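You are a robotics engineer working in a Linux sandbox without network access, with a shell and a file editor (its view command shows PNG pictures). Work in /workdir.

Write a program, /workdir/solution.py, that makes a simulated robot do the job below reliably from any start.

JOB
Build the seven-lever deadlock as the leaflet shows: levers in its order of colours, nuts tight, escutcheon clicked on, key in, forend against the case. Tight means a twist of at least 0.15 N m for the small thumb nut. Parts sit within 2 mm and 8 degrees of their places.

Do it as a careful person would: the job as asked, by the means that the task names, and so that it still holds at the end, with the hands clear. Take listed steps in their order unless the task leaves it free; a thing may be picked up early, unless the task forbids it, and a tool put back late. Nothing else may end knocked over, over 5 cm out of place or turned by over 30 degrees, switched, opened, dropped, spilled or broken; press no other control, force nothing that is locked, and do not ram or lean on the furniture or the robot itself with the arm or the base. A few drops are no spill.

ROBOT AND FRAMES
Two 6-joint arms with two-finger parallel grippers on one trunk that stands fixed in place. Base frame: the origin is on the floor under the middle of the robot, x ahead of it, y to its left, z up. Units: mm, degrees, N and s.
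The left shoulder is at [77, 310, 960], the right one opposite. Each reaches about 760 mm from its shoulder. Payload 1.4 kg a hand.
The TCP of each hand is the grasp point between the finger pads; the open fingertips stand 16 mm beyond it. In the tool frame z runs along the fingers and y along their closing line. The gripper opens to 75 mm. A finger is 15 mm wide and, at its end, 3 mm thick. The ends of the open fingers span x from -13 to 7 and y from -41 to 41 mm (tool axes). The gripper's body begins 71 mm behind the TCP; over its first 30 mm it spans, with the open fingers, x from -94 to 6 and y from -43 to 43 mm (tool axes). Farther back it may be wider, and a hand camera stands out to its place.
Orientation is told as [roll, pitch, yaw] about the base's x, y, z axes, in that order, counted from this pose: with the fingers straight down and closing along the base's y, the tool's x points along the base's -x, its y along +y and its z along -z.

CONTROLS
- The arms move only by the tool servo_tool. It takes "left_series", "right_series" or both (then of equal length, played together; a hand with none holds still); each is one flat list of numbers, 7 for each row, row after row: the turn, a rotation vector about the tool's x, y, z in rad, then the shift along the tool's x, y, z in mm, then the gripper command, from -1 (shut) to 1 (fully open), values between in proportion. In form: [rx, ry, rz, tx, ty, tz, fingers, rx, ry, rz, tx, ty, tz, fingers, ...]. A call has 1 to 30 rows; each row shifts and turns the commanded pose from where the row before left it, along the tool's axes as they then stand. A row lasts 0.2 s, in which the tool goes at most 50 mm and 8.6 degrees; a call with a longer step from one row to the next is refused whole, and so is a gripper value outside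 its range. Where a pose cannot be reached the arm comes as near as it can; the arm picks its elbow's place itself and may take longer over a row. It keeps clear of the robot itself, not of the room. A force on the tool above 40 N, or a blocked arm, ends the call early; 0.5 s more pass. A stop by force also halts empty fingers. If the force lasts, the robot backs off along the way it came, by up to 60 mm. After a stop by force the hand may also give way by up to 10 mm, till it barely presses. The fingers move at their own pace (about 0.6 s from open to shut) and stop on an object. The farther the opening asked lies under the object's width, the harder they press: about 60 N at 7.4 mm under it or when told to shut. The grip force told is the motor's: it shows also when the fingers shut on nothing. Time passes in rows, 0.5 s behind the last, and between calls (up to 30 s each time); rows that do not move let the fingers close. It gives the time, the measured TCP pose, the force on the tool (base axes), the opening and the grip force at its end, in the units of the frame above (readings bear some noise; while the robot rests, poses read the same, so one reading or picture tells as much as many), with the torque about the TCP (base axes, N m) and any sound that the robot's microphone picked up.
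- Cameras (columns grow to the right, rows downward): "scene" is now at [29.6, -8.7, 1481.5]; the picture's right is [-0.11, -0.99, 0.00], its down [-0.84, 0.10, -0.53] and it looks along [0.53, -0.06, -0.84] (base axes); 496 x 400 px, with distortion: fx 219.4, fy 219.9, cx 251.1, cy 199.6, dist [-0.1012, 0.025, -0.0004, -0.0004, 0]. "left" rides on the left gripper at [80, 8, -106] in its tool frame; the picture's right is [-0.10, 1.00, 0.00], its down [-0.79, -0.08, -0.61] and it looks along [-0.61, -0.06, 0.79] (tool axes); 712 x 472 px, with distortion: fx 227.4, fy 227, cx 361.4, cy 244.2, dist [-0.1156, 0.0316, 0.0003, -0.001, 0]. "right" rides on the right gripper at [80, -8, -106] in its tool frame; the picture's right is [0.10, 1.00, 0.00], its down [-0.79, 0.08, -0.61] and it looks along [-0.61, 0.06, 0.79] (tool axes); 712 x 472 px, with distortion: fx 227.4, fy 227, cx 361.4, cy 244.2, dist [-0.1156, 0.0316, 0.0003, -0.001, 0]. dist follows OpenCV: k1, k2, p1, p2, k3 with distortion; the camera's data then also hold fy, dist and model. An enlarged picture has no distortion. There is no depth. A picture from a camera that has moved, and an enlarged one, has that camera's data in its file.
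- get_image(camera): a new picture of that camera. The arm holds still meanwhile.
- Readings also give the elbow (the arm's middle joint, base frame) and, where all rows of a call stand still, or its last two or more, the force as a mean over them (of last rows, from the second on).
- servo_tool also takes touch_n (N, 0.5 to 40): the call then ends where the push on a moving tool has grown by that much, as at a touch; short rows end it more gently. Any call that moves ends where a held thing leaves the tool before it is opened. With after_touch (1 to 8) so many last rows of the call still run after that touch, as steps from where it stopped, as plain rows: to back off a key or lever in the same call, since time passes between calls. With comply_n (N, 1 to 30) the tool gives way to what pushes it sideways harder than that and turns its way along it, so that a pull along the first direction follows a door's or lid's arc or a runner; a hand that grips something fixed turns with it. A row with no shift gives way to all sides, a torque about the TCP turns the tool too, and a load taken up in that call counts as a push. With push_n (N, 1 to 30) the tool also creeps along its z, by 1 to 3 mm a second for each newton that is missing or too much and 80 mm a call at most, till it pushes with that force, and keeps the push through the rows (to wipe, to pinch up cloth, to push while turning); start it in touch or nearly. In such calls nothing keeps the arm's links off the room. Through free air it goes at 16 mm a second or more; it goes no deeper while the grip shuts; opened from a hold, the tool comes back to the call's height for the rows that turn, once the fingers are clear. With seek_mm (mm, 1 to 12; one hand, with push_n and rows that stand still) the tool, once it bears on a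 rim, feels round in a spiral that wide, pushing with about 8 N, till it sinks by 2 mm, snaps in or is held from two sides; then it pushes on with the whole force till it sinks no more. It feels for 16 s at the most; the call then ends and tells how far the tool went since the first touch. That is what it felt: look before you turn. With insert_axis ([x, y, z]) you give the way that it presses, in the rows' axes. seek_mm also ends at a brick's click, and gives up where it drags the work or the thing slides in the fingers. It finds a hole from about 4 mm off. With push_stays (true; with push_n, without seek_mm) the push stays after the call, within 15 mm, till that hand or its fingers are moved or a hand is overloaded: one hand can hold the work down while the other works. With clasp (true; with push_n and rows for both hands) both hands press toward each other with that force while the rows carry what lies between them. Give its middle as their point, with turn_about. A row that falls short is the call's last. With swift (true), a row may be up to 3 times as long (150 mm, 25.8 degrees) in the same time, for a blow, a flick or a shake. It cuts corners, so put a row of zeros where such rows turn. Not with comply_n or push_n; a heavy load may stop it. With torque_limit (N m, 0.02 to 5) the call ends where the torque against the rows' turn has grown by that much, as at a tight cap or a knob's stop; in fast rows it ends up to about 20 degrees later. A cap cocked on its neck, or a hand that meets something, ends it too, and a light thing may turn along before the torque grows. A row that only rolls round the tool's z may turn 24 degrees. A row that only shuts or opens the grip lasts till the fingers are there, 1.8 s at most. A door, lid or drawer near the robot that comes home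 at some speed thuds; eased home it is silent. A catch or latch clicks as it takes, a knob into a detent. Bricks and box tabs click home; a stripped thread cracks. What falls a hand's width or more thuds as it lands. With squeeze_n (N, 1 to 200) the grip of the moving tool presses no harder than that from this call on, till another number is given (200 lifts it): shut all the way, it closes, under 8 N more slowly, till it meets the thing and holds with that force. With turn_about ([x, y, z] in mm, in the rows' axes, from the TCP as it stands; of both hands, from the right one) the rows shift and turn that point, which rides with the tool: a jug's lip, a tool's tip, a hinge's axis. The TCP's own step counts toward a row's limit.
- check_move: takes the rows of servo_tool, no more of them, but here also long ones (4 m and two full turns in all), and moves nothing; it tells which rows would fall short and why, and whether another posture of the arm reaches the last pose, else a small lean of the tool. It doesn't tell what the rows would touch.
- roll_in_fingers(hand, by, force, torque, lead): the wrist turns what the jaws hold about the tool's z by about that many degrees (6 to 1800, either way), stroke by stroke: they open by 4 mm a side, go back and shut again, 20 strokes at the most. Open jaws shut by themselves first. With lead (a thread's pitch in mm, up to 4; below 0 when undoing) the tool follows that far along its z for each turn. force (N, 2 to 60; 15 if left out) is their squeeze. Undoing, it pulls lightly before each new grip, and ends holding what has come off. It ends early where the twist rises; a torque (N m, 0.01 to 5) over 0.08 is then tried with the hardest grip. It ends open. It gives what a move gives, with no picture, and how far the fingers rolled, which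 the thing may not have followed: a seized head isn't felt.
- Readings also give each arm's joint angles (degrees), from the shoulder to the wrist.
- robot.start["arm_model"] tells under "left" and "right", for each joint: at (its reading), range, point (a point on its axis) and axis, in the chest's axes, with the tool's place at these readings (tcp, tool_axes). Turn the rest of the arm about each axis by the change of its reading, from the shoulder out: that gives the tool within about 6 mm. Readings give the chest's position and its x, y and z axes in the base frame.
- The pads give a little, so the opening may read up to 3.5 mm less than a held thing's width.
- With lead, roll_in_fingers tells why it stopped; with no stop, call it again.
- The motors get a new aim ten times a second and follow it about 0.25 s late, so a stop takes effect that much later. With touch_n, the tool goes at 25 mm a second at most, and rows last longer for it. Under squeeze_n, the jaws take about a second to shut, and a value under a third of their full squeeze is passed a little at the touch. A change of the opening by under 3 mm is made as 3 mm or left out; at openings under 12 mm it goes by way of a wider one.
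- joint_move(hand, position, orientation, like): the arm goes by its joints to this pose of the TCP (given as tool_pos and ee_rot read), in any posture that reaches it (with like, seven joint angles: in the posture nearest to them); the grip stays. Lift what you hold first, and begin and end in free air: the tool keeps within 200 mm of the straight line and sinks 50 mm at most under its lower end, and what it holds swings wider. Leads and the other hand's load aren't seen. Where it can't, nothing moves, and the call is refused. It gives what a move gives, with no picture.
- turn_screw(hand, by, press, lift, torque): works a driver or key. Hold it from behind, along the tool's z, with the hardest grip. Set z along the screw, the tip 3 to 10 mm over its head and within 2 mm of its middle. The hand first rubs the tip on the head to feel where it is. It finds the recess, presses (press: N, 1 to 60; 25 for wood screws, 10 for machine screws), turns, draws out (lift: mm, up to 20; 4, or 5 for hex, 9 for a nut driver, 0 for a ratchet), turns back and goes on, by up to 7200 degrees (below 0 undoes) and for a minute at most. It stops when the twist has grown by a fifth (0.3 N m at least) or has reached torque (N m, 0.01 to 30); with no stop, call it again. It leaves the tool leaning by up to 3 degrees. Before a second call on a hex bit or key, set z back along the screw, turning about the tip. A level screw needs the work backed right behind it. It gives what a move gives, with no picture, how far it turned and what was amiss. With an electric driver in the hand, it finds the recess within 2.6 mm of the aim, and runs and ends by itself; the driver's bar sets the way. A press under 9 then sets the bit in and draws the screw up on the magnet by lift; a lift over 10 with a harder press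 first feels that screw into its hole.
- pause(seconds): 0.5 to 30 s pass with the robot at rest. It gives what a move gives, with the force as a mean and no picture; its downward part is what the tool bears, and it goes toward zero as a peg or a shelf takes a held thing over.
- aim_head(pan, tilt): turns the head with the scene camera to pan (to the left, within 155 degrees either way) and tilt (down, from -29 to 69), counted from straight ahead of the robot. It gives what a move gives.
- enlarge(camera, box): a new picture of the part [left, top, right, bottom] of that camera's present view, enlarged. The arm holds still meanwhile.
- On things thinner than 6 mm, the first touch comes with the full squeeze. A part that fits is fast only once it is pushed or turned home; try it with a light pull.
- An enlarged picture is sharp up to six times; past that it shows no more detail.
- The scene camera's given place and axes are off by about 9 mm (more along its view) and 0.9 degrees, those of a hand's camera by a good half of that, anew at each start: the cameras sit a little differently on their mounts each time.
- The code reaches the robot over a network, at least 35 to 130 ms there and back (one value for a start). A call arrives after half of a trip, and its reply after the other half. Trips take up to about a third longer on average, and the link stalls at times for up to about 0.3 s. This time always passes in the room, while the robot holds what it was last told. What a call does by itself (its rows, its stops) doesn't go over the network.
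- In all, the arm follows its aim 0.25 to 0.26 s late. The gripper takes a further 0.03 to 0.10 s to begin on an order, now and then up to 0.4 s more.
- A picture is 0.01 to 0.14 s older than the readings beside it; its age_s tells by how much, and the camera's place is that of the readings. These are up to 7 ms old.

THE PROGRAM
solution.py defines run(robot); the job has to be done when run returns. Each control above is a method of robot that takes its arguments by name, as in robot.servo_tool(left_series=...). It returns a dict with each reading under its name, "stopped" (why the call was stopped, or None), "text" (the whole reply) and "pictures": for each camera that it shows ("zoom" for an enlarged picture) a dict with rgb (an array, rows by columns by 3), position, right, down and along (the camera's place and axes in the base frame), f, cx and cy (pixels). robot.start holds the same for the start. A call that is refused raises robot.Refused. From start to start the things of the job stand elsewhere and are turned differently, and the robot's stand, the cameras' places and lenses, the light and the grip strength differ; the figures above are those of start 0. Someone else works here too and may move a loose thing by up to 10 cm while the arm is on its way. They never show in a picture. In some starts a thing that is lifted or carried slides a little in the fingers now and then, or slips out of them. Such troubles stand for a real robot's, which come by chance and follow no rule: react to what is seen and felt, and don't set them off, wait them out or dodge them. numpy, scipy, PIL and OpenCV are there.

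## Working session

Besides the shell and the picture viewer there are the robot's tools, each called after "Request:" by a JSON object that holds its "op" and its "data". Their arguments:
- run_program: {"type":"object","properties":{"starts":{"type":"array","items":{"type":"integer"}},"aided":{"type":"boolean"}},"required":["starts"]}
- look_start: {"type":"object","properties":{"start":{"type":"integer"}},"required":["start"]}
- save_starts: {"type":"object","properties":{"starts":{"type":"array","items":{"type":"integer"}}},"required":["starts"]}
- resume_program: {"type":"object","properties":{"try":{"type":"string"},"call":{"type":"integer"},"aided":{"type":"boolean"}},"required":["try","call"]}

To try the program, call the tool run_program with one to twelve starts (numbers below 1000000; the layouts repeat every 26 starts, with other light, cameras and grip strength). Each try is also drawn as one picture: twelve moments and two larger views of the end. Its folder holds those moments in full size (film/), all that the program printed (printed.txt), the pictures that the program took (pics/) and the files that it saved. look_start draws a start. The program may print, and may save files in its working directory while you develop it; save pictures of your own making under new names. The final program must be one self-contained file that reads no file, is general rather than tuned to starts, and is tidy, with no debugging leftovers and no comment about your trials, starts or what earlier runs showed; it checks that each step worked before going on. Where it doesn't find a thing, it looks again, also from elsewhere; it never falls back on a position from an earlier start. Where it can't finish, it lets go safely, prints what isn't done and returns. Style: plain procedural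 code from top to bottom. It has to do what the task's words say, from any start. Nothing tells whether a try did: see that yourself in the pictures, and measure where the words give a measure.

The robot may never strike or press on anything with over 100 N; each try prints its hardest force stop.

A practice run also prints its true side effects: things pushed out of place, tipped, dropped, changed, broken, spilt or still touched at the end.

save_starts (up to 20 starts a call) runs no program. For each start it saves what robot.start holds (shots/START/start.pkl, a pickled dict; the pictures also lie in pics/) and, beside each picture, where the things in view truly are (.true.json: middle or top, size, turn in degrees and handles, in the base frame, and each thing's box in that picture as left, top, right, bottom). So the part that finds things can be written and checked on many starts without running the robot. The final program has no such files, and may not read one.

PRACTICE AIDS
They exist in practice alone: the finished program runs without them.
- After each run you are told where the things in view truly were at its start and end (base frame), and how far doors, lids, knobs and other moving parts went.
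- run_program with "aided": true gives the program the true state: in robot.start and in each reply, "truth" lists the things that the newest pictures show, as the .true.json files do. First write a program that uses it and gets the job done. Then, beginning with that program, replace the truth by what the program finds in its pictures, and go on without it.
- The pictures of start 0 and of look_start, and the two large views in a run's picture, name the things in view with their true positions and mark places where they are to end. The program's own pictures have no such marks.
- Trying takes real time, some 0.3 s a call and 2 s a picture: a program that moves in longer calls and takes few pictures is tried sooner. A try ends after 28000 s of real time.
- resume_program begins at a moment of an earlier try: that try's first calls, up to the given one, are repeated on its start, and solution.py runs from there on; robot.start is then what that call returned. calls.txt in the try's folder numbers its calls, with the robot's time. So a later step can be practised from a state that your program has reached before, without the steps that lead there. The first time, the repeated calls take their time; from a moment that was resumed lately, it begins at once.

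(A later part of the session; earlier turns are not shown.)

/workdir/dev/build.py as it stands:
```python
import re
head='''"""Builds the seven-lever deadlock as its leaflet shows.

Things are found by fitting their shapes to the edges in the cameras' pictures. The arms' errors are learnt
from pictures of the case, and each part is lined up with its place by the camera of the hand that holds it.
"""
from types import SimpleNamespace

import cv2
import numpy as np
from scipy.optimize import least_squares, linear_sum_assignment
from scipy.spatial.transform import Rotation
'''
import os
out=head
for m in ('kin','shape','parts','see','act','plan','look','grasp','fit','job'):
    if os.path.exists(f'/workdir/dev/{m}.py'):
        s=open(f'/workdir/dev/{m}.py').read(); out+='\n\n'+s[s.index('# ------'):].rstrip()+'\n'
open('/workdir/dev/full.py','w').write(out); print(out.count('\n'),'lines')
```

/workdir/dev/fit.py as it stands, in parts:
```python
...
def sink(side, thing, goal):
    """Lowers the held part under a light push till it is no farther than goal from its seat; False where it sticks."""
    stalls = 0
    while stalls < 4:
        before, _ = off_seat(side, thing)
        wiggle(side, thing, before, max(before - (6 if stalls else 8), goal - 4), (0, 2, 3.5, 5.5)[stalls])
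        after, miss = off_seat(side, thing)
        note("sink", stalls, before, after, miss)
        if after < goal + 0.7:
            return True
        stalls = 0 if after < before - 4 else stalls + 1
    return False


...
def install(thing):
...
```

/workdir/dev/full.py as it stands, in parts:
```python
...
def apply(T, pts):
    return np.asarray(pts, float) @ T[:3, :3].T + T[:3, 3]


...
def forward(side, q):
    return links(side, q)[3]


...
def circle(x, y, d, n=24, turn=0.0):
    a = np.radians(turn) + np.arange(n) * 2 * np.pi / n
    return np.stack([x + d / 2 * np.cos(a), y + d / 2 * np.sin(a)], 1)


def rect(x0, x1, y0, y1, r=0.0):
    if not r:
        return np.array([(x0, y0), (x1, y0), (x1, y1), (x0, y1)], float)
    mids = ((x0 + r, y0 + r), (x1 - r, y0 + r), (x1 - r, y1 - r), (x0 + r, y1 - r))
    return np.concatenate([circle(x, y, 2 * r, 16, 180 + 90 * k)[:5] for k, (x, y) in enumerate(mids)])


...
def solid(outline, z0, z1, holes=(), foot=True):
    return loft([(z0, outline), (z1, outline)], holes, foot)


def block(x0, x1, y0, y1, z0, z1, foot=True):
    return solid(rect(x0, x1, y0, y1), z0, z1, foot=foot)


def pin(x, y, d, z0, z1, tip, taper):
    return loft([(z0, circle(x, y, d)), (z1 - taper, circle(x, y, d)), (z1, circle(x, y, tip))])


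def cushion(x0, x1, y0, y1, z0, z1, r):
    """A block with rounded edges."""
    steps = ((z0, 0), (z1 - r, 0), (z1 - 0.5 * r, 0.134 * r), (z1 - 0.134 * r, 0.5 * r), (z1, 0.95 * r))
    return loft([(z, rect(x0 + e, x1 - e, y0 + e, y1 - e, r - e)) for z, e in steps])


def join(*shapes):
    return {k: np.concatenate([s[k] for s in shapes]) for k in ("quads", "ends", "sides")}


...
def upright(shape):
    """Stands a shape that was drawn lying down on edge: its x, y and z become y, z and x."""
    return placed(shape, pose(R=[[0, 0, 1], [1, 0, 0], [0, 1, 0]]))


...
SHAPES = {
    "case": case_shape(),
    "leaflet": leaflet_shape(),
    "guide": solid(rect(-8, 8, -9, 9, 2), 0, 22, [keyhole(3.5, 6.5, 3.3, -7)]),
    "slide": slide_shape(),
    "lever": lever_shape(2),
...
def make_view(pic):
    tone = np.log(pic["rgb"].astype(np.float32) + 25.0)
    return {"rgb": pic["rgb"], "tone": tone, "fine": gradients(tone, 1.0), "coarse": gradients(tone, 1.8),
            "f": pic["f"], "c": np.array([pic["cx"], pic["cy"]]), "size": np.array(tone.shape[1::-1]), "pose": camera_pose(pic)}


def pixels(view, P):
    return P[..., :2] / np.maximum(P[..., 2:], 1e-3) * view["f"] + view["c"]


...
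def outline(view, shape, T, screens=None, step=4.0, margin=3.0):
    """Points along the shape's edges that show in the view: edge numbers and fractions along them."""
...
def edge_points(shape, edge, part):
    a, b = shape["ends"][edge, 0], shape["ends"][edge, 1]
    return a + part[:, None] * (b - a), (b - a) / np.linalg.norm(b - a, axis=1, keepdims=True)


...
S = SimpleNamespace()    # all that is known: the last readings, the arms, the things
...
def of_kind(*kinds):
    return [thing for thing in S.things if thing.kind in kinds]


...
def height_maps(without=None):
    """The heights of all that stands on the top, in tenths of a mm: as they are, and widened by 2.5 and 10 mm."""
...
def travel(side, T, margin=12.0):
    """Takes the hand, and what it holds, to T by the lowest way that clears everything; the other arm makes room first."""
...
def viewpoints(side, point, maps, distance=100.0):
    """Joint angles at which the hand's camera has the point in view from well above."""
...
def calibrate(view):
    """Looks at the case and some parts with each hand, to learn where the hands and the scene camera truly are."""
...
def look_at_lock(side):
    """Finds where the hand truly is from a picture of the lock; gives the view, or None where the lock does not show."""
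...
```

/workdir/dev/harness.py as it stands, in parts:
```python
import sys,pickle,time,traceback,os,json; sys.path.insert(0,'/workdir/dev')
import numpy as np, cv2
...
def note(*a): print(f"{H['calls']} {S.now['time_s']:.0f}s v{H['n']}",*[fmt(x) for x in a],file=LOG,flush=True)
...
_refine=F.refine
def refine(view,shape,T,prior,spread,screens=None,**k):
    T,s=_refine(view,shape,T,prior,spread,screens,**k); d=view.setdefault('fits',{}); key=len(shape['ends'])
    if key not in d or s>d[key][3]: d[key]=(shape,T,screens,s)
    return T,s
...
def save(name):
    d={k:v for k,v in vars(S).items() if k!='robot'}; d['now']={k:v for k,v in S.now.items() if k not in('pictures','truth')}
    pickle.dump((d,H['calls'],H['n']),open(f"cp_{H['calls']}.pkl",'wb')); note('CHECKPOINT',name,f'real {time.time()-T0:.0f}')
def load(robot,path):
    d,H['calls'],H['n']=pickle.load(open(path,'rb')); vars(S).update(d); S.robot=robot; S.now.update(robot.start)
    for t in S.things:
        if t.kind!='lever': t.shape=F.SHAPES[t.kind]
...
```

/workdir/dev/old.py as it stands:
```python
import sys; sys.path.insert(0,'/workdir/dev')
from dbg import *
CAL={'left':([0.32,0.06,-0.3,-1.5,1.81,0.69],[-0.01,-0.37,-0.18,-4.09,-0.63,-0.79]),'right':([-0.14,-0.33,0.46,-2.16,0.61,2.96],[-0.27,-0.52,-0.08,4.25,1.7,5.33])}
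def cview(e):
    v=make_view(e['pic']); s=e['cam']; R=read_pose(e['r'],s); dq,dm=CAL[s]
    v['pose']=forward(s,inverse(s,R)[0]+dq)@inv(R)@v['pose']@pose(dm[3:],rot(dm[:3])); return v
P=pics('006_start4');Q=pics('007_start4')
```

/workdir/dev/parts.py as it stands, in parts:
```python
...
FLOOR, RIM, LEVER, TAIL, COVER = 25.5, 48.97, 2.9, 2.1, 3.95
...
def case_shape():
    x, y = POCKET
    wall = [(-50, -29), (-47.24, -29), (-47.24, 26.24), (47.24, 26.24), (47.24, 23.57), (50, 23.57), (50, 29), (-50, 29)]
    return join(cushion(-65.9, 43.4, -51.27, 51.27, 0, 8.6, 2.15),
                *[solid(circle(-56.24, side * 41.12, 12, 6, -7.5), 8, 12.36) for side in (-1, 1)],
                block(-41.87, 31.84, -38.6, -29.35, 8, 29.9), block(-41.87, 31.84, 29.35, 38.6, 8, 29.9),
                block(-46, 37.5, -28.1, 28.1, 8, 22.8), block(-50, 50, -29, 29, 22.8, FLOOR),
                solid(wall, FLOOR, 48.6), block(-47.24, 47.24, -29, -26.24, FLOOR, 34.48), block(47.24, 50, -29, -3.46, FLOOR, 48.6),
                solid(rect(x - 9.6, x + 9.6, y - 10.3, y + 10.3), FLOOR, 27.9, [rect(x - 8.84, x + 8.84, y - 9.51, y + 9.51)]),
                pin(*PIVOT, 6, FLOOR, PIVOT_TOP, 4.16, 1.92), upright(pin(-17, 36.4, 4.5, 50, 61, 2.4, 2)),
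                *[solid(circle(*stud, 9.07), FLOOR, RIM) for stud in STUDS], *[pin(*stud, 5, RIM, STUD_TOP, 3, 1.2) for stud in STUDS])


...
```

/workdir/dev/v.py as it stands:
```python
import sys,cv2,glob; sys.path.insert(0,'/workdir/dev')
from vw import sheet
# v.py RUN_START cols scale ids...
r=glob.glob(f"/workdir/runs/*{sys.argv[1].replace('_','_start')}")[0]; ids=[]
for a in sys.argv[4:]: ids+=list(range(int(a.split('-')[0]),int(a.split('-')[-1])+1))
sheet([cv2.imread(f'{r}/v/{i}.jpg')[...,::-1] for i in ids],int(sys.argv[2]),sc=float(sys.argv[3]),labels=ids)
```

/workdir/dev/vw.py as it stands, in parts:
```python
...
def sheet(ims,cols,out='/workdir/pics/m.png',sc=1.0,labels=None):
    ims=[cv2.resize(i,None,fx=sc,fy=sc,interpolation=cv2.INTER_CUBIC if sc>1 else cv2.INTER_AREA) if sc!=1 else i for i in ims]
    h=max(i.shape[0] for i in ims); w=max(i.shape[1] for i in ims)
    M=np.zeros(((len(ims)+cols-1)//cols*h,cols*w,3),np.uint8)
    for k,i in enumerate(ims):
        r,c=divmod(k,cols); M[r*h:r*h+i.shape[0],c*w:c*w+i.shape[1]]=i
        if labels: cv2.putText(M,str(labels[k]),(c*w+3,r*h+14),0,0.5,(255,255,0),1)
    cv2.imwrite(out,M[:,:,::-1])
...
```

View /workdir/pics/m.png

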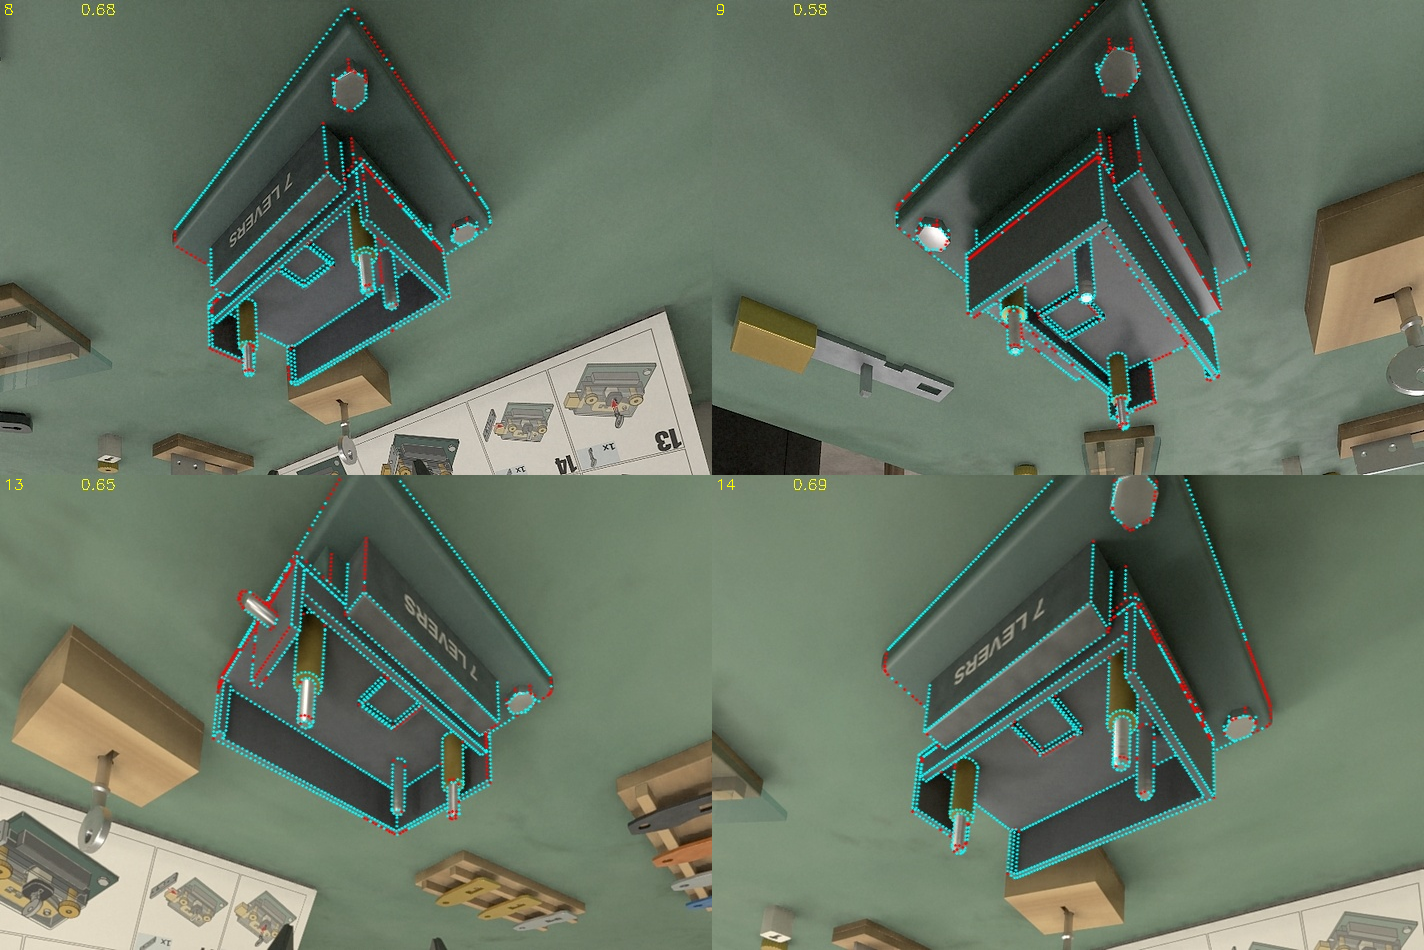

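```bash
cd /workdir; cat dev/dbg.py dev/vw.py dev/m2.py
```

```text
from see import *
from vw import sheet,pics,gamma
np.set_printoptions(precision=2,suppress=True,linewidth=170)
def draw(view,shape,T,screens=None,im=None,sc=1,col=None,g=0.7):
    if im is None: im=cv2.resize(gamma(view['rgb'],g),None,fx=sc,fy=sc,interpolation=cv2.INTER_CUBIC)
    X,al=edge_points(shape,*outline(view,shape,T,screens,step=4))
    if not len(X): return im
    P,uv,n=project_edges(view,T,X,al); off,w=nearest_edges(view,uv,n,1.0)
    for p,ww in zip(uv,w):
        q=(p+0.5)*sc-0.5
        cv2.circle(im,(int(q[0]*16),int(q[1]*16)),12,col or ((0,255,255) if ww>0.3 else (255,0,0)),-1,cv2.LINE_AA,4)
    return im
def calibrate(build,par,free,obs,iters=(6,4,3,2,1.5,1.2,1,1),sig=1.5,spread=(5,5,5,10,10,10)):
    """obs: list of [view,T,screens(,key)]; adjusts par (dict) in place"""
    p0=dict(par); keys={o[3] if len(o)>3 else None for o in obs}; pri=[o[1] for o in obs]
    mk=lambda p:{k:(build(p) if k is None else build(p,k)) for k in keys}
    for reach in iters:
        SH=mk(par); SHS=[mk({**par,k:par[k]+0.01}) for k in free]
        H=np.diag([1/sig**2]*len(free)); b=np.array([(p0[k]-par[k])/sig**2 for k in free])
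        for o,pr in zip(obs,pri):
            v,T,scr=o[:3]; key=o[3] if len(o)>3 else None; sh=SH[key]
            T,s=refine(v,sh,T,pr,spread,scr,(reach,)); o[1]=T
            e,pt=outline(v,sh,T,scr); X,al=edge_points(sh,e,pt)
            if len(X)<20: continue
            P,uv,n=project_edges(v,T,X,al); off,w=nearest_edges(v,uv,n,reach); w=w/(4*reach**2)
            J=edge_jacobian(v,T,P,n,np.zeros(3))
            K=np.stack([((pixels(v,apply(T,edge_points(s2[key],e,pt)[0]))-uv)*n).sum(1)/0.01 for s2 in SHS],1)
            A=np.linalg.inv(J.T@(J*w[:,None])+np.diag(1/np.array(spread,float)**2)); B=J.T@(K*w[:,None])
            H=H+K.T@(K*w[:,None])-B.T@A@B; b=b+K.T@(w*off)-B.T@A@(J.T@(w*off))
        d=np.linalg.solve(H,b)
        for k,x in zip(free,d): par[k]+=x
    sd=np.sqrt(np.diag(np.linalg.inv(H)))
    SH=mk(par)
    for o in obs:
        o[1],s=refine(o[0],SH[o[3] if len(o)>3 else None],o[1],o[1],spread,o[2],(1.5,1,1)); print(round(s,2),end=' ')
    print(); print(', '.join(f'{k}={par[k]:.2f}'+(f'({s:.1f})' if s>0.15 else '') for k,s in zip(free,sd)))
    return SH.get(None,SH)
def pnp(view,X,uv):
    K=np.array([[view['f'],0,view['c'][0]],[0,view['f'],view['c'][1]],[0,0,1]])
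    ok,r,t=cv2.solvePnP(np.array(X,float),np.array(uv,float),K,None,flags=cv2.SOLVEPNP_SQPNP)
    return pose(t.ravel(),cv2.Rodrigues(r)[0])
def rectify(view,T,box,ppm=8,z=0.0,grid=5,g=0.7):
    """T: part frame in camera frame; box x0,x1,y0,y1; picture with x right, y up"""
    x0,x1,y0,y1=box; xs=x0+np.arange(int((x1-x0)*ppm))/ppm; ys=y1-np.arange(int((y1-y0)*ppm))/ppm
    X,Y=np.meshgrid(xs,ys); uv=pixels(view,apply(T,np.stack([X,Y,X*0+z],2).reshape(-1,3))).reshape(*X.shape,2).astype(np.float32)
    im=cv2.remap(gamma(view['rgb'],g),uv[...,0],uv[...,1],cv2.INTER_CUBIC)
    ov=im.copy()
    if grid:
        for x in np.arange(np.ceil(x0/grid)*grid,x1,grid):
            u=int((x-x0)*ppm); cv2.line(ov,(u,0),(u,len(ys)),(255,255,255),1)
            if x%(2*grid)==0: cv2.putText(im,str(int(x)),(u+1,11),0,0.4,(255,255,0),1);cv2.putText(ov,str(int(x)),(u+1,11),0,0.4,(255,255,0),1)
        for y in np.arange(np.ceil(y0/grid)*grid,y1,grid):
            u=int((y1-y)*ppm); cv2.line(ov,(0,u),(len(xs),u),(255,255,255),1)
            if y%(2*grid)==0: cv2.putText(im,str(int(y)),(0,u-1),0,0.4,(255,255,0),1);cv2.putText(ov,str(int(y)),(0,u-1),0,0.4,(255,255,0),1)
    return cv2.addWeighted(im,0.75,ov,0.25,0)
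import sys,pickle,cv2,numpy as np
def sheet(ims,cols,out='/workdir/pics/m.png',sc=1.0,labels=None):
    ims=[cv2.resize(i,None,fx=sc,fy=sc,interpolation=cv2.INTER_CUBIC if sc>1 else cv2.INTER_AREA) if sc!=1 else i for i in ims]
    h=max(i.shape[0] for i in ims); w=max(i.shape[1] for i in ims)
    M=np.zeros(((len(ims)+cols-1)//cols*h,cols*w,3),np.uint8)
    for k,i in enumerate(ims):
        r,c=divmod(k,cols); M[r*h:r*h+i.shape[0],c*w:c*w+i.shape[1]]=i
        if labels: cv2.putText(M,str(labels[k]),(c*w+3,r*h+14),0,0.5,(255,255,0),1)
    cv2.imwrite(out,M[:,:,::-1])
def pics(run): return [None]+[e for e in pickle.load(open(f'/workdir/runs/{run}/log.pkl','rb')) if e['kind']=='pic']
def gamma(im,g=0.6): return (255*(im/255.)**g).astype(np.uint8)
if __name__=='__main__':
    P=pics(sys.argv[1]); ids=[int(a) for a in sys.argv[5:]]
    sheet([gamma(P[i]['pic']['rgb'],0.7) for i in ids],int(sys.argv[3]),'/workdir/pics/'+sys.argv[2]+'.png',float(sys.argv[4]),[f"{i} {P[i]['tag']}" for i in ids])
def plot(series,title='',w=280,h=260):
    """series: list of (x,y,colour,line)"""
    im=np.full((h,w,3),255,np.uint8); X=np.concatenate([s[0] for s in series]); Y=np.concatenate([s[1] for s in series])
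    x0,x1,y0,y1=X.min(),X.max()+1e-9,Y.min(),Y.max()+1e-9
    f=lambda x,y:(int(32+(x-x0)/(x1-x0)*(w-40)),int(h-18-(y-y0)/(y1-y0)*(h-36)))
    def ticks(a,b):
        s=10**np.floor(np.log10((b-a)/2.5)); s*=[1,2,5,10][np.searchsorted([1.5,3.5,7.5],(b-a)/4/s)]; return np.arange(np.ceil(a/s),b/s)*s
    for t in ticks(x0,x1): cv2.line(im,f(t,y0),f(t,y1),(210,)*3); cv2.putText(im,f'{t:g}',(f(t,y0)[0]-8,h-4),0,.33,(0,0,0))
    for t in ticks(y0,y1): cv2.line(im,f(x0,t),f(x1,t),(210,)*3); cv2.putText(im,f'{t:g}',(0,f(x0,t)[1]+3),0,.33,(0,0,0))
    for x,y,c,l in series:
        p=[f(a,b) for a,b in zip(x,y)]
        for k,a in enumerate(p):
            cv2.circle(im,a,2,c,-1)
            if l and k: cv2.line(im,p[k-1],a,c)
    cv2.putText(im,title,(34,12),0,.4,(0,0,0)); return im
from old import *
from parts import *
import pickle
CR=pickle.load(open('crops.pkl','rb'))
def G(p): return type('P',(),p)
def key(p):
    g=G(p); return join(solid(circle(0,0,g.d),0,46),solid(circle(0,0,g.cd),g.c0,g.c1),upright(solid(circle(0,g.bz,g.bd),-g.t,g.t,[circle(0,g.hz,g.hd)])),
      block(g.x0,g.x1,g.y0,g.y1,-6,g.h))
def forend(p):
    g=G(p); holes=[rect(g.w0,g.w1,g.wz0,g.wz1),circle(g.dy,g.dz,g.dd),circle(-g.sy,g.sz,g.sd),circle(g.sy,g.sz,g.sd)]
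    return join(upright(solid(rect(-44,44,0,34,g.r),-g.t,g.t,holes)),block(-g.x,g.x,-g.y,g.y,-6,g.h))
def slide(p):
    g=G(p); tail=[(-53.5,-g.w),(g.n0,-g.w),(g.n0,g.ny),(g.n1,g.ny),(g.n1,-g.w),(g.h0,-g.w),(g.h0,g.w),(-53.5,g.w)]
    stump=[(z,rect(g.sx-a,g.sx+a,-b,b)) for z,a,b in ((g.t,g.a,g.b),(g.sz,g.a,g.b),(g.top,g.a1,g.b1))]
    return join(solid(tail,0,g.t,[rect(g.s0,g.s1,-g.sw,g.sw)]),loft(stump),block(g.h0,53.5,-g.hw,g.hw,0,g.hz))
def nut(p):
    g=G(p); return join(loft([(g.z,circle(0,0,g.d1,48)),(11,circle(0,0,g.d,48))],[circle(0,0,g.hd)]),solid(circle(0,0,12),0,4))
def esc(p):
    g=G(p); return solid(rect(-g.a,g.a,-g.b,g.b,g.r),g.z,12,[keyhole(g.ky,g.kd,g.kw,g.ke)])
def cover(p):
    g=G(p); x,y=g.x,g.y
    return solid(rect(-50,50,-29,29,g.r),0,g.t,[circle(g.vx,g.vy,g.vd),rect(x-g.a,x+g.a,y-g.b,y+g.b),circle(g.lx,g.ly,g.d),circle(g.rx,g.ry,g.d)])
J={'key':(key,dict(d=5.5,cd=6.5,c0=36,c1=38,bz=57,bd=26,t=2,hz=60,hd=7,x0=-28,x1=28,y0=-31,y1=25,h=24),'deadlock key',(33,34,35),(538,-81,746,-104)),
'forend':(forend,dict(w0=-3.5,w1=23.5,wz0=6,wz1=21.5,dy=-16.4,dz=17,dd=5,sy=37,sz=17,sd=4.5,r=3,t=2,x=22,y=54,h=8),'deadlock forend',(36,37,38),(547,-292,746,-98)),
'slide':(slide,dict(w=10,n0=-23,n1=-12.7,ny=-6,h0=22.5,sx=-5.6,t=2.8,a=2,b=2,sz=21,top=23,a1=1.4,b1=1.4,s0=-49,s1=-35.5,sw=3.5,hw=13,hz=14.5),'deadlock slide',(18,19),(294,26,740,102)),
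'nut':(nut,dict(z=4,d=20.4,d1=21,hd=5.3),'small thumb nut',(27,28),(262,-148,740,0)),
'esc':(esc,dict(a=11,b=13.5,r=7,z=4,ky=3.2,kd=6.8,kw=3.6,ke=-7.3),'keyhole escutcheon',(30,31,32),(373,-308,740,-67)),
'cover':(cover,dict(r=2,t=4,vx=-32.1,vy=10,vd=7,x=-4.4,y=-15,a=7.35,b=9.8,lx=-39.2,ly=-17,rx=36,ry=-16,d=5.6),'deadlock cover',(24,25,26),(344,-174,758,-121))}
ims=[]
for k in sys.argv[1:]:
    b,par,name,ids,w=J[k]; print(k)
    obs=[[v,T,None] for v,T in CR[name][:8]]
    if k in('key','forend'): calibrate(b,par,list(par),obs,iters=(6,6,4,4,3,2,1.5,1),sig=2.5,spread=(.2,.2,.5,.4,.4,.3))
    for i in ids:
        v=cview(P[i]); obs.append([v,search(v,b(par),inv(v['pose'])@flat(w[0]+7,*w[1:]),8,1,(.5,.5,1,5,5,.7))[0],None])
    sh=calibrate(b,par,list(par),obs,iters=(6,6,4,4,3,2,1.5,1,1),spread=(.4,.4,1,1.5,1.5,.6))
    ims+=[draw(v,sh,T) for v,T,_ in obs[8:]]
sheet(ims,4,sc=0.56)
```

```bash
cd /workdir/dev; cat > lv.py <<'E'
import pickle,glob,cv2,numpy as np,sys
sys.path.insert(0,'/workdir/dev')
from dbg import *
from parts import *
import full as F
def lview(run,n):
    r=glob.glob(f"/workdir/runs/*{run.replace('_','_start')}")[0]; d=pickle.load(open(f'{r}/v/{n}.pkl','rb'))
    v=make_view(dict(rgb=cv2.imdecode(d['png'],1),f=d['f'],cx=d['c'][0],cy=d['c'][1],right=(1,0,0),down=(0,1,0),along=(0,0,1),position=(0,0,0)))
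    v.update({k:d[k] for k in('pose','name','hand','opening','fits','held')}); return v
def crop(v,T,p,mm,px=300,g=0.55,shape=None):
    P=apply(T,p); uv=pixels(v,P); k=px/(2*mm*v['f']/P[2])
    M=np.array([[k,0,px/2-k*uv[0]],[0,k,px/2-k*uv[1]]]); im=cv2.warpAffine(v['rgb'],M,(px,px),flags=cv2.INTER_CUBIC)
    lo,hi=np.percentile(im,(0.5,97)); im=(255*np.clip((im-lo)/(hi-lo),0,1)**0.8).astype(np.uint8)
    if shape is not None:
        X,_=edge_points(shape,*outline(v,shape,T,step=max(5/k,1)))
        for q in pixels(v,apply(T,X))*k+M[:,2]: cv2.circle(im,(int(q[0]*16),int(q[1]*16)),10,(255,0,0),-1,cv2.LINE_AA,4)
    return im
E
cat > c4.py <<'E'
from lv import *
ims=[]
for run,n in (('11_4',8),('11_4',9),('11_4',13),('11_4',14)):
    v=lview(run,n); T=v['fits'][0][1]; ims.append(crop(v,T,(-4,-15,27),20,330))
for run,n in (('11_4',12),('11_4',13),('11_4',20),('11_4',7)):
    v=lview(run,n); T=v['fits'][0][1]; ims.append(crop(v,T,(52,-14,36),22,330,shape=SHAPES['case']))
sheet(ims,4)
E
python3 c4.py
```

```text
/workdir/dev/lv.py:13: RuntimeWarning: invalid value encountered in divide
  lo,hi=np.percentile(im,(0.5,97)); im=(255*np.clip((im-lo)/(hi-lo),0,1)**0.8).astype(np.uint8)
/workdir/dev/lv.py:13: RuntimeWarning: invalid value encountered in cast
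  lo,hi=np.percentile(im,(0.5,97)); im=(255*np.clip((im-lo)/(hi-lo),0,1)**0.8).astype(np.uint8)
```

View /workdir/pics/m.png

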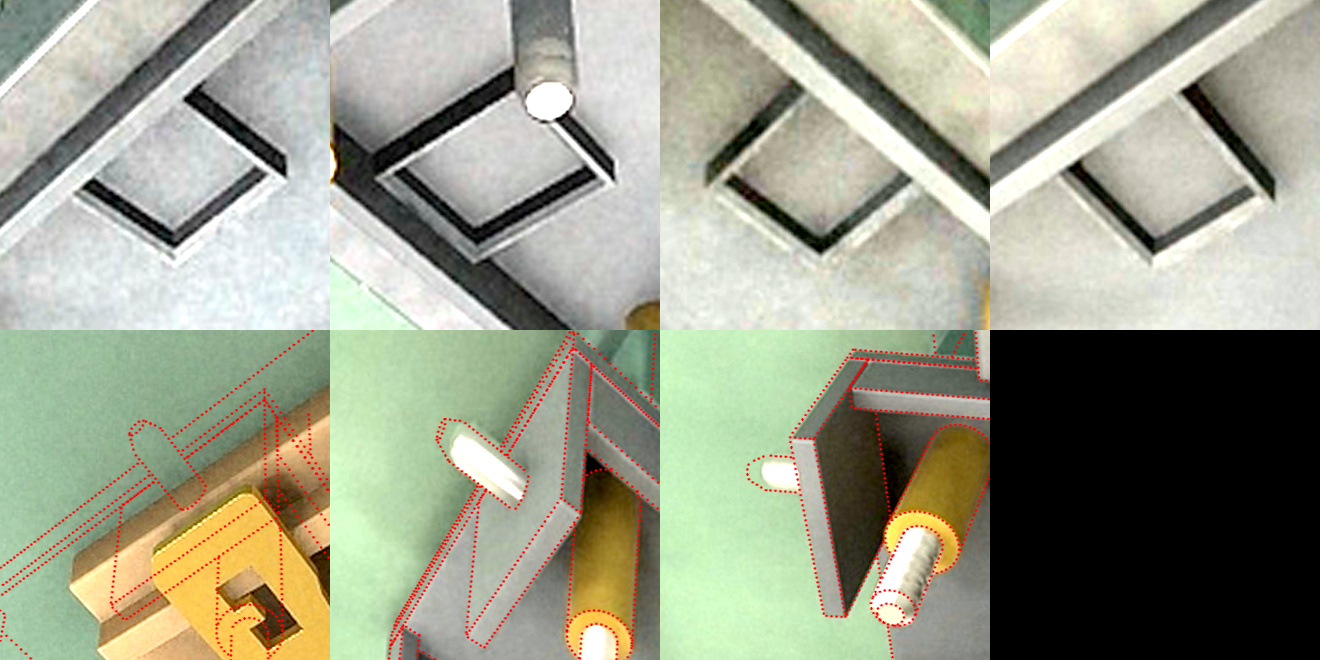

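```bash
cd /workdir/dev; cat > c5.py <<'E'
from lv import *
import os
n_case=len(SHAPES['case']['ends']); obs=[]
for run in ('10_0','10_3','11_4','11_1'):
    for n in range(5,19):
        try: v=lview(run,n)
        except Exception: continue
        for k,T,s in v['fits']:
            if k==n_case and s>0.55 and v['name']!='scene': obs.append([v,T,None])
print(len(obs))
def G(p): return type('P',(),p)
def build(p):
    g=G(p); x,y=g.px,g.py; FL=g.fl
    wall = [(-50, -29), (-47.24, -29), (-47.24, 26.24), (47.24, 26.24), (47.24, g.w1), (50, g.w1), (50, 29), (-50, 29)]
    return join(cushion(-65.9, 43.4, -51.27, 51.27, 0, 8.6, 2.15),
                *[solid(circle(-56.24, side * 41.12, 12, 6, -7.5), 8, 12.36) for side in (-1, 1)],
                block(-41.87, 31.84, -38.6, -29.35, 8, 29.9), block(-41.87, 31.84, 29.35, 38.6, 8, 29.9),
                block(-46, 37.5, -28.1, 28.1, 8, g.z0), block(-50, 50, -29, 29, g.z0, FL),
                solid(wall, FL, g.wt), block(-47.24, 47.24, -29, -26.24, FL, g.lw), block(47.24, 50, -29, g.w0, FL, g.wt),
                solid(rect(x - g.a, x + g.a, y - g.b, y + g.b), FL, g.rim, [rect(x - g.a2, x + g.a2, y - g.b2, y + g.b2)]),
                solid(rect(x - g.a2, x + g.a2, y - g.b2, y + g.b2), FL, g.rim1, [rect(x - g.a1, x + g.a1, y - g.b1, y + g.b1)]),
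                pin(*PIVOT, 6, FL, g.pt, 4.16, 1.92), upright(pin(g.dy, g.dz, g.dd, 50, g.dl, g.dt, g.dc)),
                *[solid(circle(*stud, 9.07), FL, g.st) for stud in STUDS], *[pin(*stud, 5, g.st, g.stop, 3, 1.2) for stud in STUDS])
par=dict(px=-4,py=-15,fl=25.6,w1=23.57,w0=-3.46,z0=22.8,wt=48.6,lw=34.48,a=9.8,b=10.8,rim=28.5,a2=9.3,b2=10.3,rim1=27.5,a1=8.3,b1=9.3,pt=52.45,dy=-17,dz=36.4,dd=4.5,dl=59,dt=3,dc=1.5,st=48.97,stop=64.1)
sh=calibrate(build,par,list(par),obs,iters=(4,3,2,1.5,1.2,1,1),sig=0.7,spread=(.3,.3,.5,1,1,1))
sheet([crop(v,T,(-4,-15,27),16,330,shape=sh) for v,T,_ in obs[:24:6]]+[crop(v,T,(52,-17,36),14,330,shape=sh) for v,T,_ in obs[3:24:6]],4)
E
python3 c5.py
```

```text
13
0.62 0.61 0.68 0.58 0.68 0.66 0.69 0.61 0.7 0.64 0.61 0.61 0.68 
px=-3.95, py=-15.32, fl=25.21, w1=23.55, w0=-3.37, z0=22.81, wt=48.60, lw=34.48, a=9.18, b=10.44, rim=27.45, a2=9.00, b2=10.38, rim1=27.50, a1=8.96, b1=10.14, pt=52.31(0.2), dy=-16.63, dz=36.57(0.2), dd=3.65(0.2), dl=59.10(0.2), dt=2.32(0.5), dc=1.65(0.6), st=49.00, stop=64.07
```

```bash
cd /workdir; python3 - <<'E'
s=open('dev/parts.py').read()
s=s.replace("solid(rect(x - 9.6, x + 9.6, y - 10.3, y + 10.3), FLOOR, 27.9, [rect(x - 8.84, x + 8.84, y - 9.51, y + 9.51)])","solid(rect(x - 9.4, x + 9.4, y - 10.4, y + 10.4), FLOOR, 27.7, [rect(x - 8.7, x + 8.7, y - 9.7, y + 9.7)])")
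s=s.replace("upright(pin(-17, 36.4, 4.5, 50, 61, 2.4, 2))","upright(pin(-16.8, 36.5, 4, 50, 59, 2.4, 1.6))")
open('dev/parts.py','w').write(s)
s=open('dev/fit.py').read()
s=s.replace('note("sink", stalls, before, after, miss)','note("sink", stalls, before, after, miss, S.now[side + "_wrist_force"])')
s=s.replace("if after < goal + 0.7:","if after < goal + 1.5:")
open('dev/fit.py','w').write(s)
E
cd dev; python3 build.py; cat > ../solution.py <<'E'
import sys; sys.path.insert(0,'/workdir/dev')
from harness import *
@guard
def run(robot):
    load(robot,'/workdir/runs/011_start4/cp_54.pkl')
    for t in S.order[:5]:
        F.install(t); save(t.kind)
E
```

```text
1414 lines
```

Request:
{"op": "resume_program", "data": {"try": "011_start4", "call": 54}}

```text
start 4: the program ran to its end; ended at 329 s after 91 calls; force stops 0; side effects: none; picture: runs/015_start4/film.png
truly, at the start (base frame, mm): deadlock slide middle [294.0, 26.0, 751.0], turned 102.0 degrees; key guide middle [452.0, -313.0, 751.0], turned 174.0 degrees; deadlock lever middle [365.0, 241.0, 759.0], turned 179.0 degrees; deadlock lever middle [513.0, 305.0, 759.0], turned -177.0 degrees; deadlock lever middle [371.0, 357.0, 759.0], turned 178.0 degrees; deadlock lever middle [526.0, 190.0, 759.0], turned -172.0 degrees; deadlock lever middle [362.0, 183.0, 759.0], turned 174.0 degrees; deadlock lever middle [368.0, 299.0, 759.0], turned 178.0 degrees; deadlock lever middle [520.0, 247.0, 759.0], turned -172.0 degrees; deadlock cover middle [344.0, -174.0, 760.0], turned -121.0 degrees; deadlock key middle [538.0, -81.0, 781.0], turned -104.0 degrees; deadlock forend middle [547.0, -292.0, 763.0], turned -98.0 degrees; small thumb nut middle [262.0, -148.0, 745.0],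 turned -124.0 degrees; small thumb nut middle [476.0, -383.0, 745.0], turned -64.0 degrees; keyhole escutcheon middle [373.0, -308.0, 746.0], turned -67.0 degrees; cover rest middle [344.0, -174.0, 749.0], turned -121.0 degrees
truly, at the end (base frame, mm): deadlock slide middle [445.0, -18.0, 776.0], turned -90.0 degrees; key guide middle [420.0, -1.0, 776.0], turned -90.0 degrees; deadlock lever middle [365.0, 241.0, 759.0], turned 179.0 degrees; deadlock lever middle [513.0, 305.0, 759.0], turned -177.0 degrees; deadlock lever middle [371.0, 357.0, 759.0], turned 178.0 degrees; deadlock lever middle [526.0, 190.0, 759.0], turned -172.0 degrees; deadlock lever middle [362.0, 183.0, 759.0], turned 174.0 degrees; deadlock lever middle [368.0, 299.0, 759.0], turned 178.0 degrees; deadlock lever middle [520.0, 247.0, 759.0], turned -172.0 degrees; deadlock cover middle [344.0, -174.0, 760.0], turned -121.0 degrees; deadlock key middle [538.0, -81.0, 781.0], turned -104.0 degrees; deadlock forend middle [547.0, -292.0, 763.0], turned -98.0 degrees; small thumb nut middle [262.0, -148.0, 745.0], turned -124.0 degrees; small thumb nut middle [476.0, -383.0, 745.0], turned -64.0 degrees; keyhole escutcheon middle [373.0, -308.0, 746.0], turned -67.0 degrees; long lever rest middle [367.0, 270.0, 749.0], turned -93.0 degrees
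nd)
    ~~~~~~~~~^^^
  File "/workdir/dev/full.py", line 1366, in install
    if pick(thing, plan):
       ~~~~^^^^^^^^^^^^^
  File "/workdir/dev/full.py", line 1234, in pick
    if not locate(side, thing):
           ~~~~~~^^^^^^^^^^^^^
  File "/workdir/dev/full.py", line 1057, in locate
    (T, _), thing.shape = max(((refine(view, s, T, T, spread, hide, (2.5, 1.5, 1)), s) for s in shapes), key=lambda fit: fit[0][1])
                          ~~~^^^^^^^^^^^^^^^^^^^^^^^^^^^^^^^^^^^^^^^^^^^^^^^^^^^^^^^^^^^^^^^^^^^^^^^^^^^^^^^^^^^^^^^^^^^^^^^^^^^^^^
  File "/workdir/dev/full.py", line 1057, in <genexpr>
    (T, _), thing.shape = max(((refine(view, s, T, T, spread, hide, (2.5, 1.5, 1)), s) for s in shapes), key=lambda fit: fit[0][1])
                                ~~~~~~^^^^^^^^^^^^^^^^^^^^^^^^^^^^^^^^^^^^^^^^^^^^
TypeError: refine() takes from 5 to 6 positional arguments but 7 were given
```

```bash
cd /workdir; cat runs/015_start4/log.txt | cut -c1-150 | head -120
```

```text
54 92s v17 plan guide right [0.0 0.4 28.0|127.3 -127.3 -0.0] 0.00 0.00 0.00 34.00 None
56 98s v18 locate guide (0.93 0.67) [2.4 -0.1 -1.5|-0.1 -0.2 4.8]
59 106s v18 at grip [0.9 0.6 -0.3|-0.2 0.2 -0.0]
60 107s v18 gripped 15.30 16.00
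62 109s v19 in hand guide 0.85 [-0.0 -2.0 0.8|-0.2 -0.3 -0.1]
65 117s v20 lock 0.71 [-1.8 -1.6 0.3|-0.5 0.3 0.4]
65 117s v20 in hand guide 0.82 [0.1 -0.2 0.2|-0.0 0.0 -0.1]
65 117s v20 line up 10.05 1.22
70 131s v21 lock 0.72 [1.1 -0.0 -0.7|-0.3 -0.0 -0.0]
70 131s v21 in hand guide 0.81 [-0.0 -0.4 0.2|-0.5 0.0 0.0]
70 131s v21 line up 3.83 0.85
71 133s v21 sink 0 6.23 4.93 1.39 (0.10 -0.50 2.70)
72 140s v21 sink 1 4.93 5.06 1.72 (-2.10 -1.60 1.20)
73 146s v21 sink 2 5.06 5.17 2.09 (2.20 0.90 3.40)
74 152s v21 sink 3 5.17 4.94 1.70 (-6.20 -3.90 1.90)
76 153s v22 lock 0.71 [-0.2 -0.2 0.2|-0.0 0.0 -0.1]
76 153s v22 in hand guide 0.81 [-0.0 0.3 -0.1|0.5 0.0 -0.0]
76 153s v22 line up 3.37 1.84
80 165s v23 lock 0.73 [-0.0 0.5 0.3|0.0 0.1 0.1]
80 165s v23 in hand guide 0.80 [-0.0 0.0 -0.0|0.0 0.0 -0.0]
80 165s v23 line up 1.42 1.02
82 169s v24 lock 0.72 [0.3 0.8 0.0|0.1 -0.0 -0.1]
82 169s v24 in hand guide 0.81 [-0.0 0.0 0.0|0.1 -0.1 0.0]
82 169s v24 line up 2.55 0.79
83 172s v24 sink 0 4.95 4.71 0.81 (-0.70 -0.10 3.80)
84 178s v24 sink 1 4.71 4.93 1.36 (2.70 1.30 1.00)
85 184s v24 sink 2 4.93 4.71 2.94 (0.50 -0.70 2.30)
86 190s v24 sink 3 4.71 4.86 2.05 (-2.60 -2.10 0.00)
88 191s v25 lock 0.71 [0.4 -0.0 0.1|-0.1 0.0 -0.1]
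88 191s v25 in hand guide 0.80 [0.0 0.1 -0.1|0.2 0.1 -0.1]
88 191s v25 line up 2.83 3.17
91 199s v26 lock 0.72 [-0.8 -0.6 -0.0|0.0 -0.0 0.2]
91 199s v26 in hand guide 0.84 [0.0 0.1 -0.1|0.2 -0.1 -0.1]
91 199s v26 line up 2.56 1.11
95 212s v27 lock 0.71 [0.9 0.2 -0.2|-0.1 -0.1 -0.0]
95 212s v27 in hand guide 0.85 [0.0 -0.0 0.0|-0.0 -0.0 0.0]
95 212s v27 line up 4.75 0.64
99 224s v28 lock 0.73 [-0.1 -0.0 0.3|0.0 0.1 -0.1]
99 224s v28 in hand guide 0.78 [-0.0 0.0 0.1|0.1 0.1 0.1]
99 224s v28 line up -0.47 1.07
100 226s v28 sink 0 1.93 0.88 0.65 (0.70 0.40 2.70)
101 226s v29 lock 0.73 [-0.5 -0.3 -0.7|0.0 0.0 0.0]
101 226s v29 in hand guide 0.80 [0.0 0.0 -0.0|-0.0 0.0 -0.1]
101 226s v29 before release 0 (1.56 0.55)
106 232s v30 lock 0.71 [0.7 0.6 0.7|-0.1 -0.1 -0.0]
106 232s v30 seated guide 0.88 [0.4 0.2 0.9|0.3 0.1 0.1]
106 232s v30 CHECKPOINT guide real 137
106 232s v30 plan slide right [49.5 0.0 19.3|-0.0 -168.0 -0.0] 12.00 2.46 3.06 43.60 None
108 239s v31 locate slide (0.70) [1.9 0.5 2.2|0.0 0.0 0.6]
113 254s v31 at grip [-0.0 -0.8 -1.8|0.2 -0.0 -0.2]
114 256s v31 gripped 25.50 25.60
116 258s v32 in hand slide 0.88 [-0.1 -0.2 3.0|-0.2 0.7 0.5]
119 270s v33 lock 0.74 [-0.5 -1.3 -2.4|-0.1 0.3 0.1]
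119 270s v33 in hand slide 0.88 [0.1 0.0 0.4|0.0 -0.1 0.0]
119 270s v33 line up 6.04 5.11
124 284s v34 lock 0.75 [-0.6 -0.6 0.1|-0.0 0.2 0.1]
124 284s v34 in hand slide 0.88 [-0.0 0.0 0.2|0.0 0.3 -0.2]
124 284s v34 line up 2.24 1.47
126 288s v35 lock 0.74 [-0.7 -0.3 0.1|0.0 0.1 0.0]
126 288s v35 in hand slide 0.90 [0.0 -0.0 0.0|0.0 0.1 -0.0]
126 288s v35 line up 2.23 1.28
130 301s v36 lock 0.75 [0.6 1.0 0.1|0.1 0.1 -0.1]
130 301s v36 in hand slide 0.90 [-0.0 0.0 0.0|-0.0 -0.0 -0.0]
130 301s v36 line up 2.39 0.87
131 303s v36 sink 0 29.34 21.71 0.42 (0.80 0.30 -0.60)
132 304s v36 sink 0 21.71 13.92 0.39 (0.20 -0.10 -0.50)
133 306s v36 sink 0 13.92 6.49 0.33 (0.20 -0.10 -0.90)
134 308s v36 sink 0 6.49 1.71 0.65 (-1.10 -1.20 0.00)
135 310s v36 sink 0 1.71 1.40 2.06 (-0.90 -0.30 2.20)
136 310s v37 lock 0.75 [-1.3 -0.7 -0.5|-0.0 0.2 0.1]
136 310s v37 in hand slide 0.90 [0.0 -0.0 -0.0|-0.0 -0.0 -0.1]
136 310s v37 before release 0 (1.96 0.87)
141 315s v38 lock 0.76 [1.5 0.5 0.4|-0.0 0.0 -0.1]
141 315s v38 seated slide 0.92 [-0.7 0.3 2.0|-0.2 0.3 -0.0]
141 315s v38 CHECKPOINT slide real 193
141 315s v38 plan lever left [-0.0 -1.8 14.6|-122.0 122.0 10.7] 10.00 0.40 5.98 75 None
145 329s v39 locate lever (0.73) [0.2 1.9 -3.0|-0.2 0.1 -0.1]
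Traceback (most recent call last):
  File "/workdir/dev/harness.py", line 61, in run
    try: f(robot)
         ~^^^^^^^
  File "solution.py", line 7, in run
    F.install(t); save(t.kind)
    ~~~~~~~~~^^^
  File "/workdir/dev/full.py", line 1366, in install
    if pick(thing, plan):
       ~~~~^^^^^^^^^^^^^
  File "/workdir/dev/full.py", line 1234, in pick
    if not locate(side, thing):
           ~~~~~~^^^^^^^^^^^^^
  File "/workdir/dev/full.py", line 1057, in locate
    (T, _), thing.shape = max(((refine(view, s, T, T, spread, hide, (2.5, 1.5, 1)), s) for s in shapes), key=lambda fit: fit[0][1])
                          ~~~^^^^^^^^^^^^^^^^^^^^^^^^^^^^^^^^^^^^^^^^^^^^^^^^^^^^^^^^^^^^^^^^^^^^^^^^^^^^^^^^^^^^^^^^^^^^^^^^^^^^^^
  File "/workdir/dev/full.py", line 1057, in <genexpr>
    (T, _), thing.shape = max(((refine(view, s, T, T, spread, hide, (2.5, 1.5, 1)), s) for s in shapes), key=lambda fit: fit[0][1])
                                ~~~~~~^^^^^^^^^^^^^^^^^^^^^^^^^^^^^^^^^^^^^^^^^^^^
TypeError: refine() takes from 5 to 6 positional arguments but 7 were given
```

```bash
cd /workdir; sed -i 's/def refine(view,shape,T,prior,spread,screens=None,\*\*k):/def refine(view,shape,T,prior,spread,screens=None,*a,**k):/; s/_refine(view,shape,T,prior,spread,screens,\*\*k)/_refine(view,shape,T,prior,spread,screens,*a,**k)/' dev/harness.py; python3 dev/v.py 15_4 2 1.0 31 32 37 38
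```

```text
(no output)
```

View /workdir/pics/m.png

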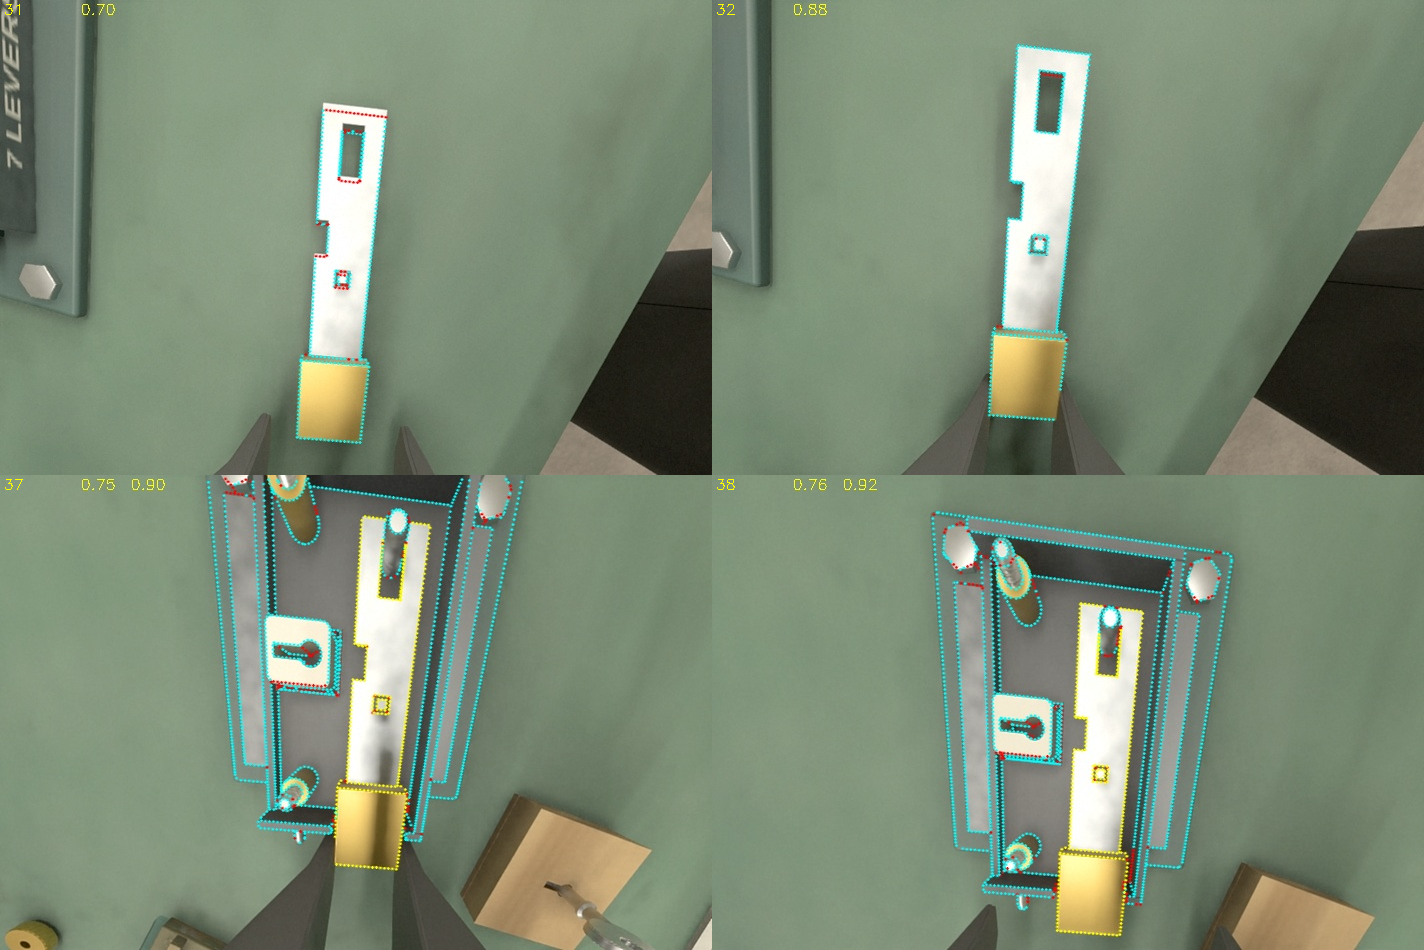

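```bash
cd /workdir; cat >> dev/harness.py <<'E'
def photo(n=3,sides=('left','right'),dist=60):
    case=F.of_kind('case')[0]
    for side in sides:
        maps=F.height_maps(); opts=F.viewpoints(side,F.apply(case.pose,(0,0,40)),maps,dist); vis=[]
        for _ in range(min(n,len(opts))):
            sp=[min([np.linalg.norm(q-v) for v in vis],default=-abs(q[5])) for q in opts]; vis.append(opts[int(np.argmax(sp))])
            S.arms[side].opening=75; F.travel(side,F.forward(side,vis[-1]),20); F.look_at_lock(side)
E
cat > solution.py <<'E'
import sys; sys.path.insert(0,'/workdir/dev')
from harness import *
@guard
def run(robot):
    load(robot,'/workdir/runs/015_start4/cp_141.pkl')
    photo()
E
tail -3 runs/015_start4/calls.txt; head -3 runs/015_start4/calls.txt
```

```text
143 323.9 s servo_tool
144 328.9 s servo_tool
145 329.0 s enlarge
1 0.8 s joint_move
2 1.5 s joint_move
3 2.7 s servo_tool
```

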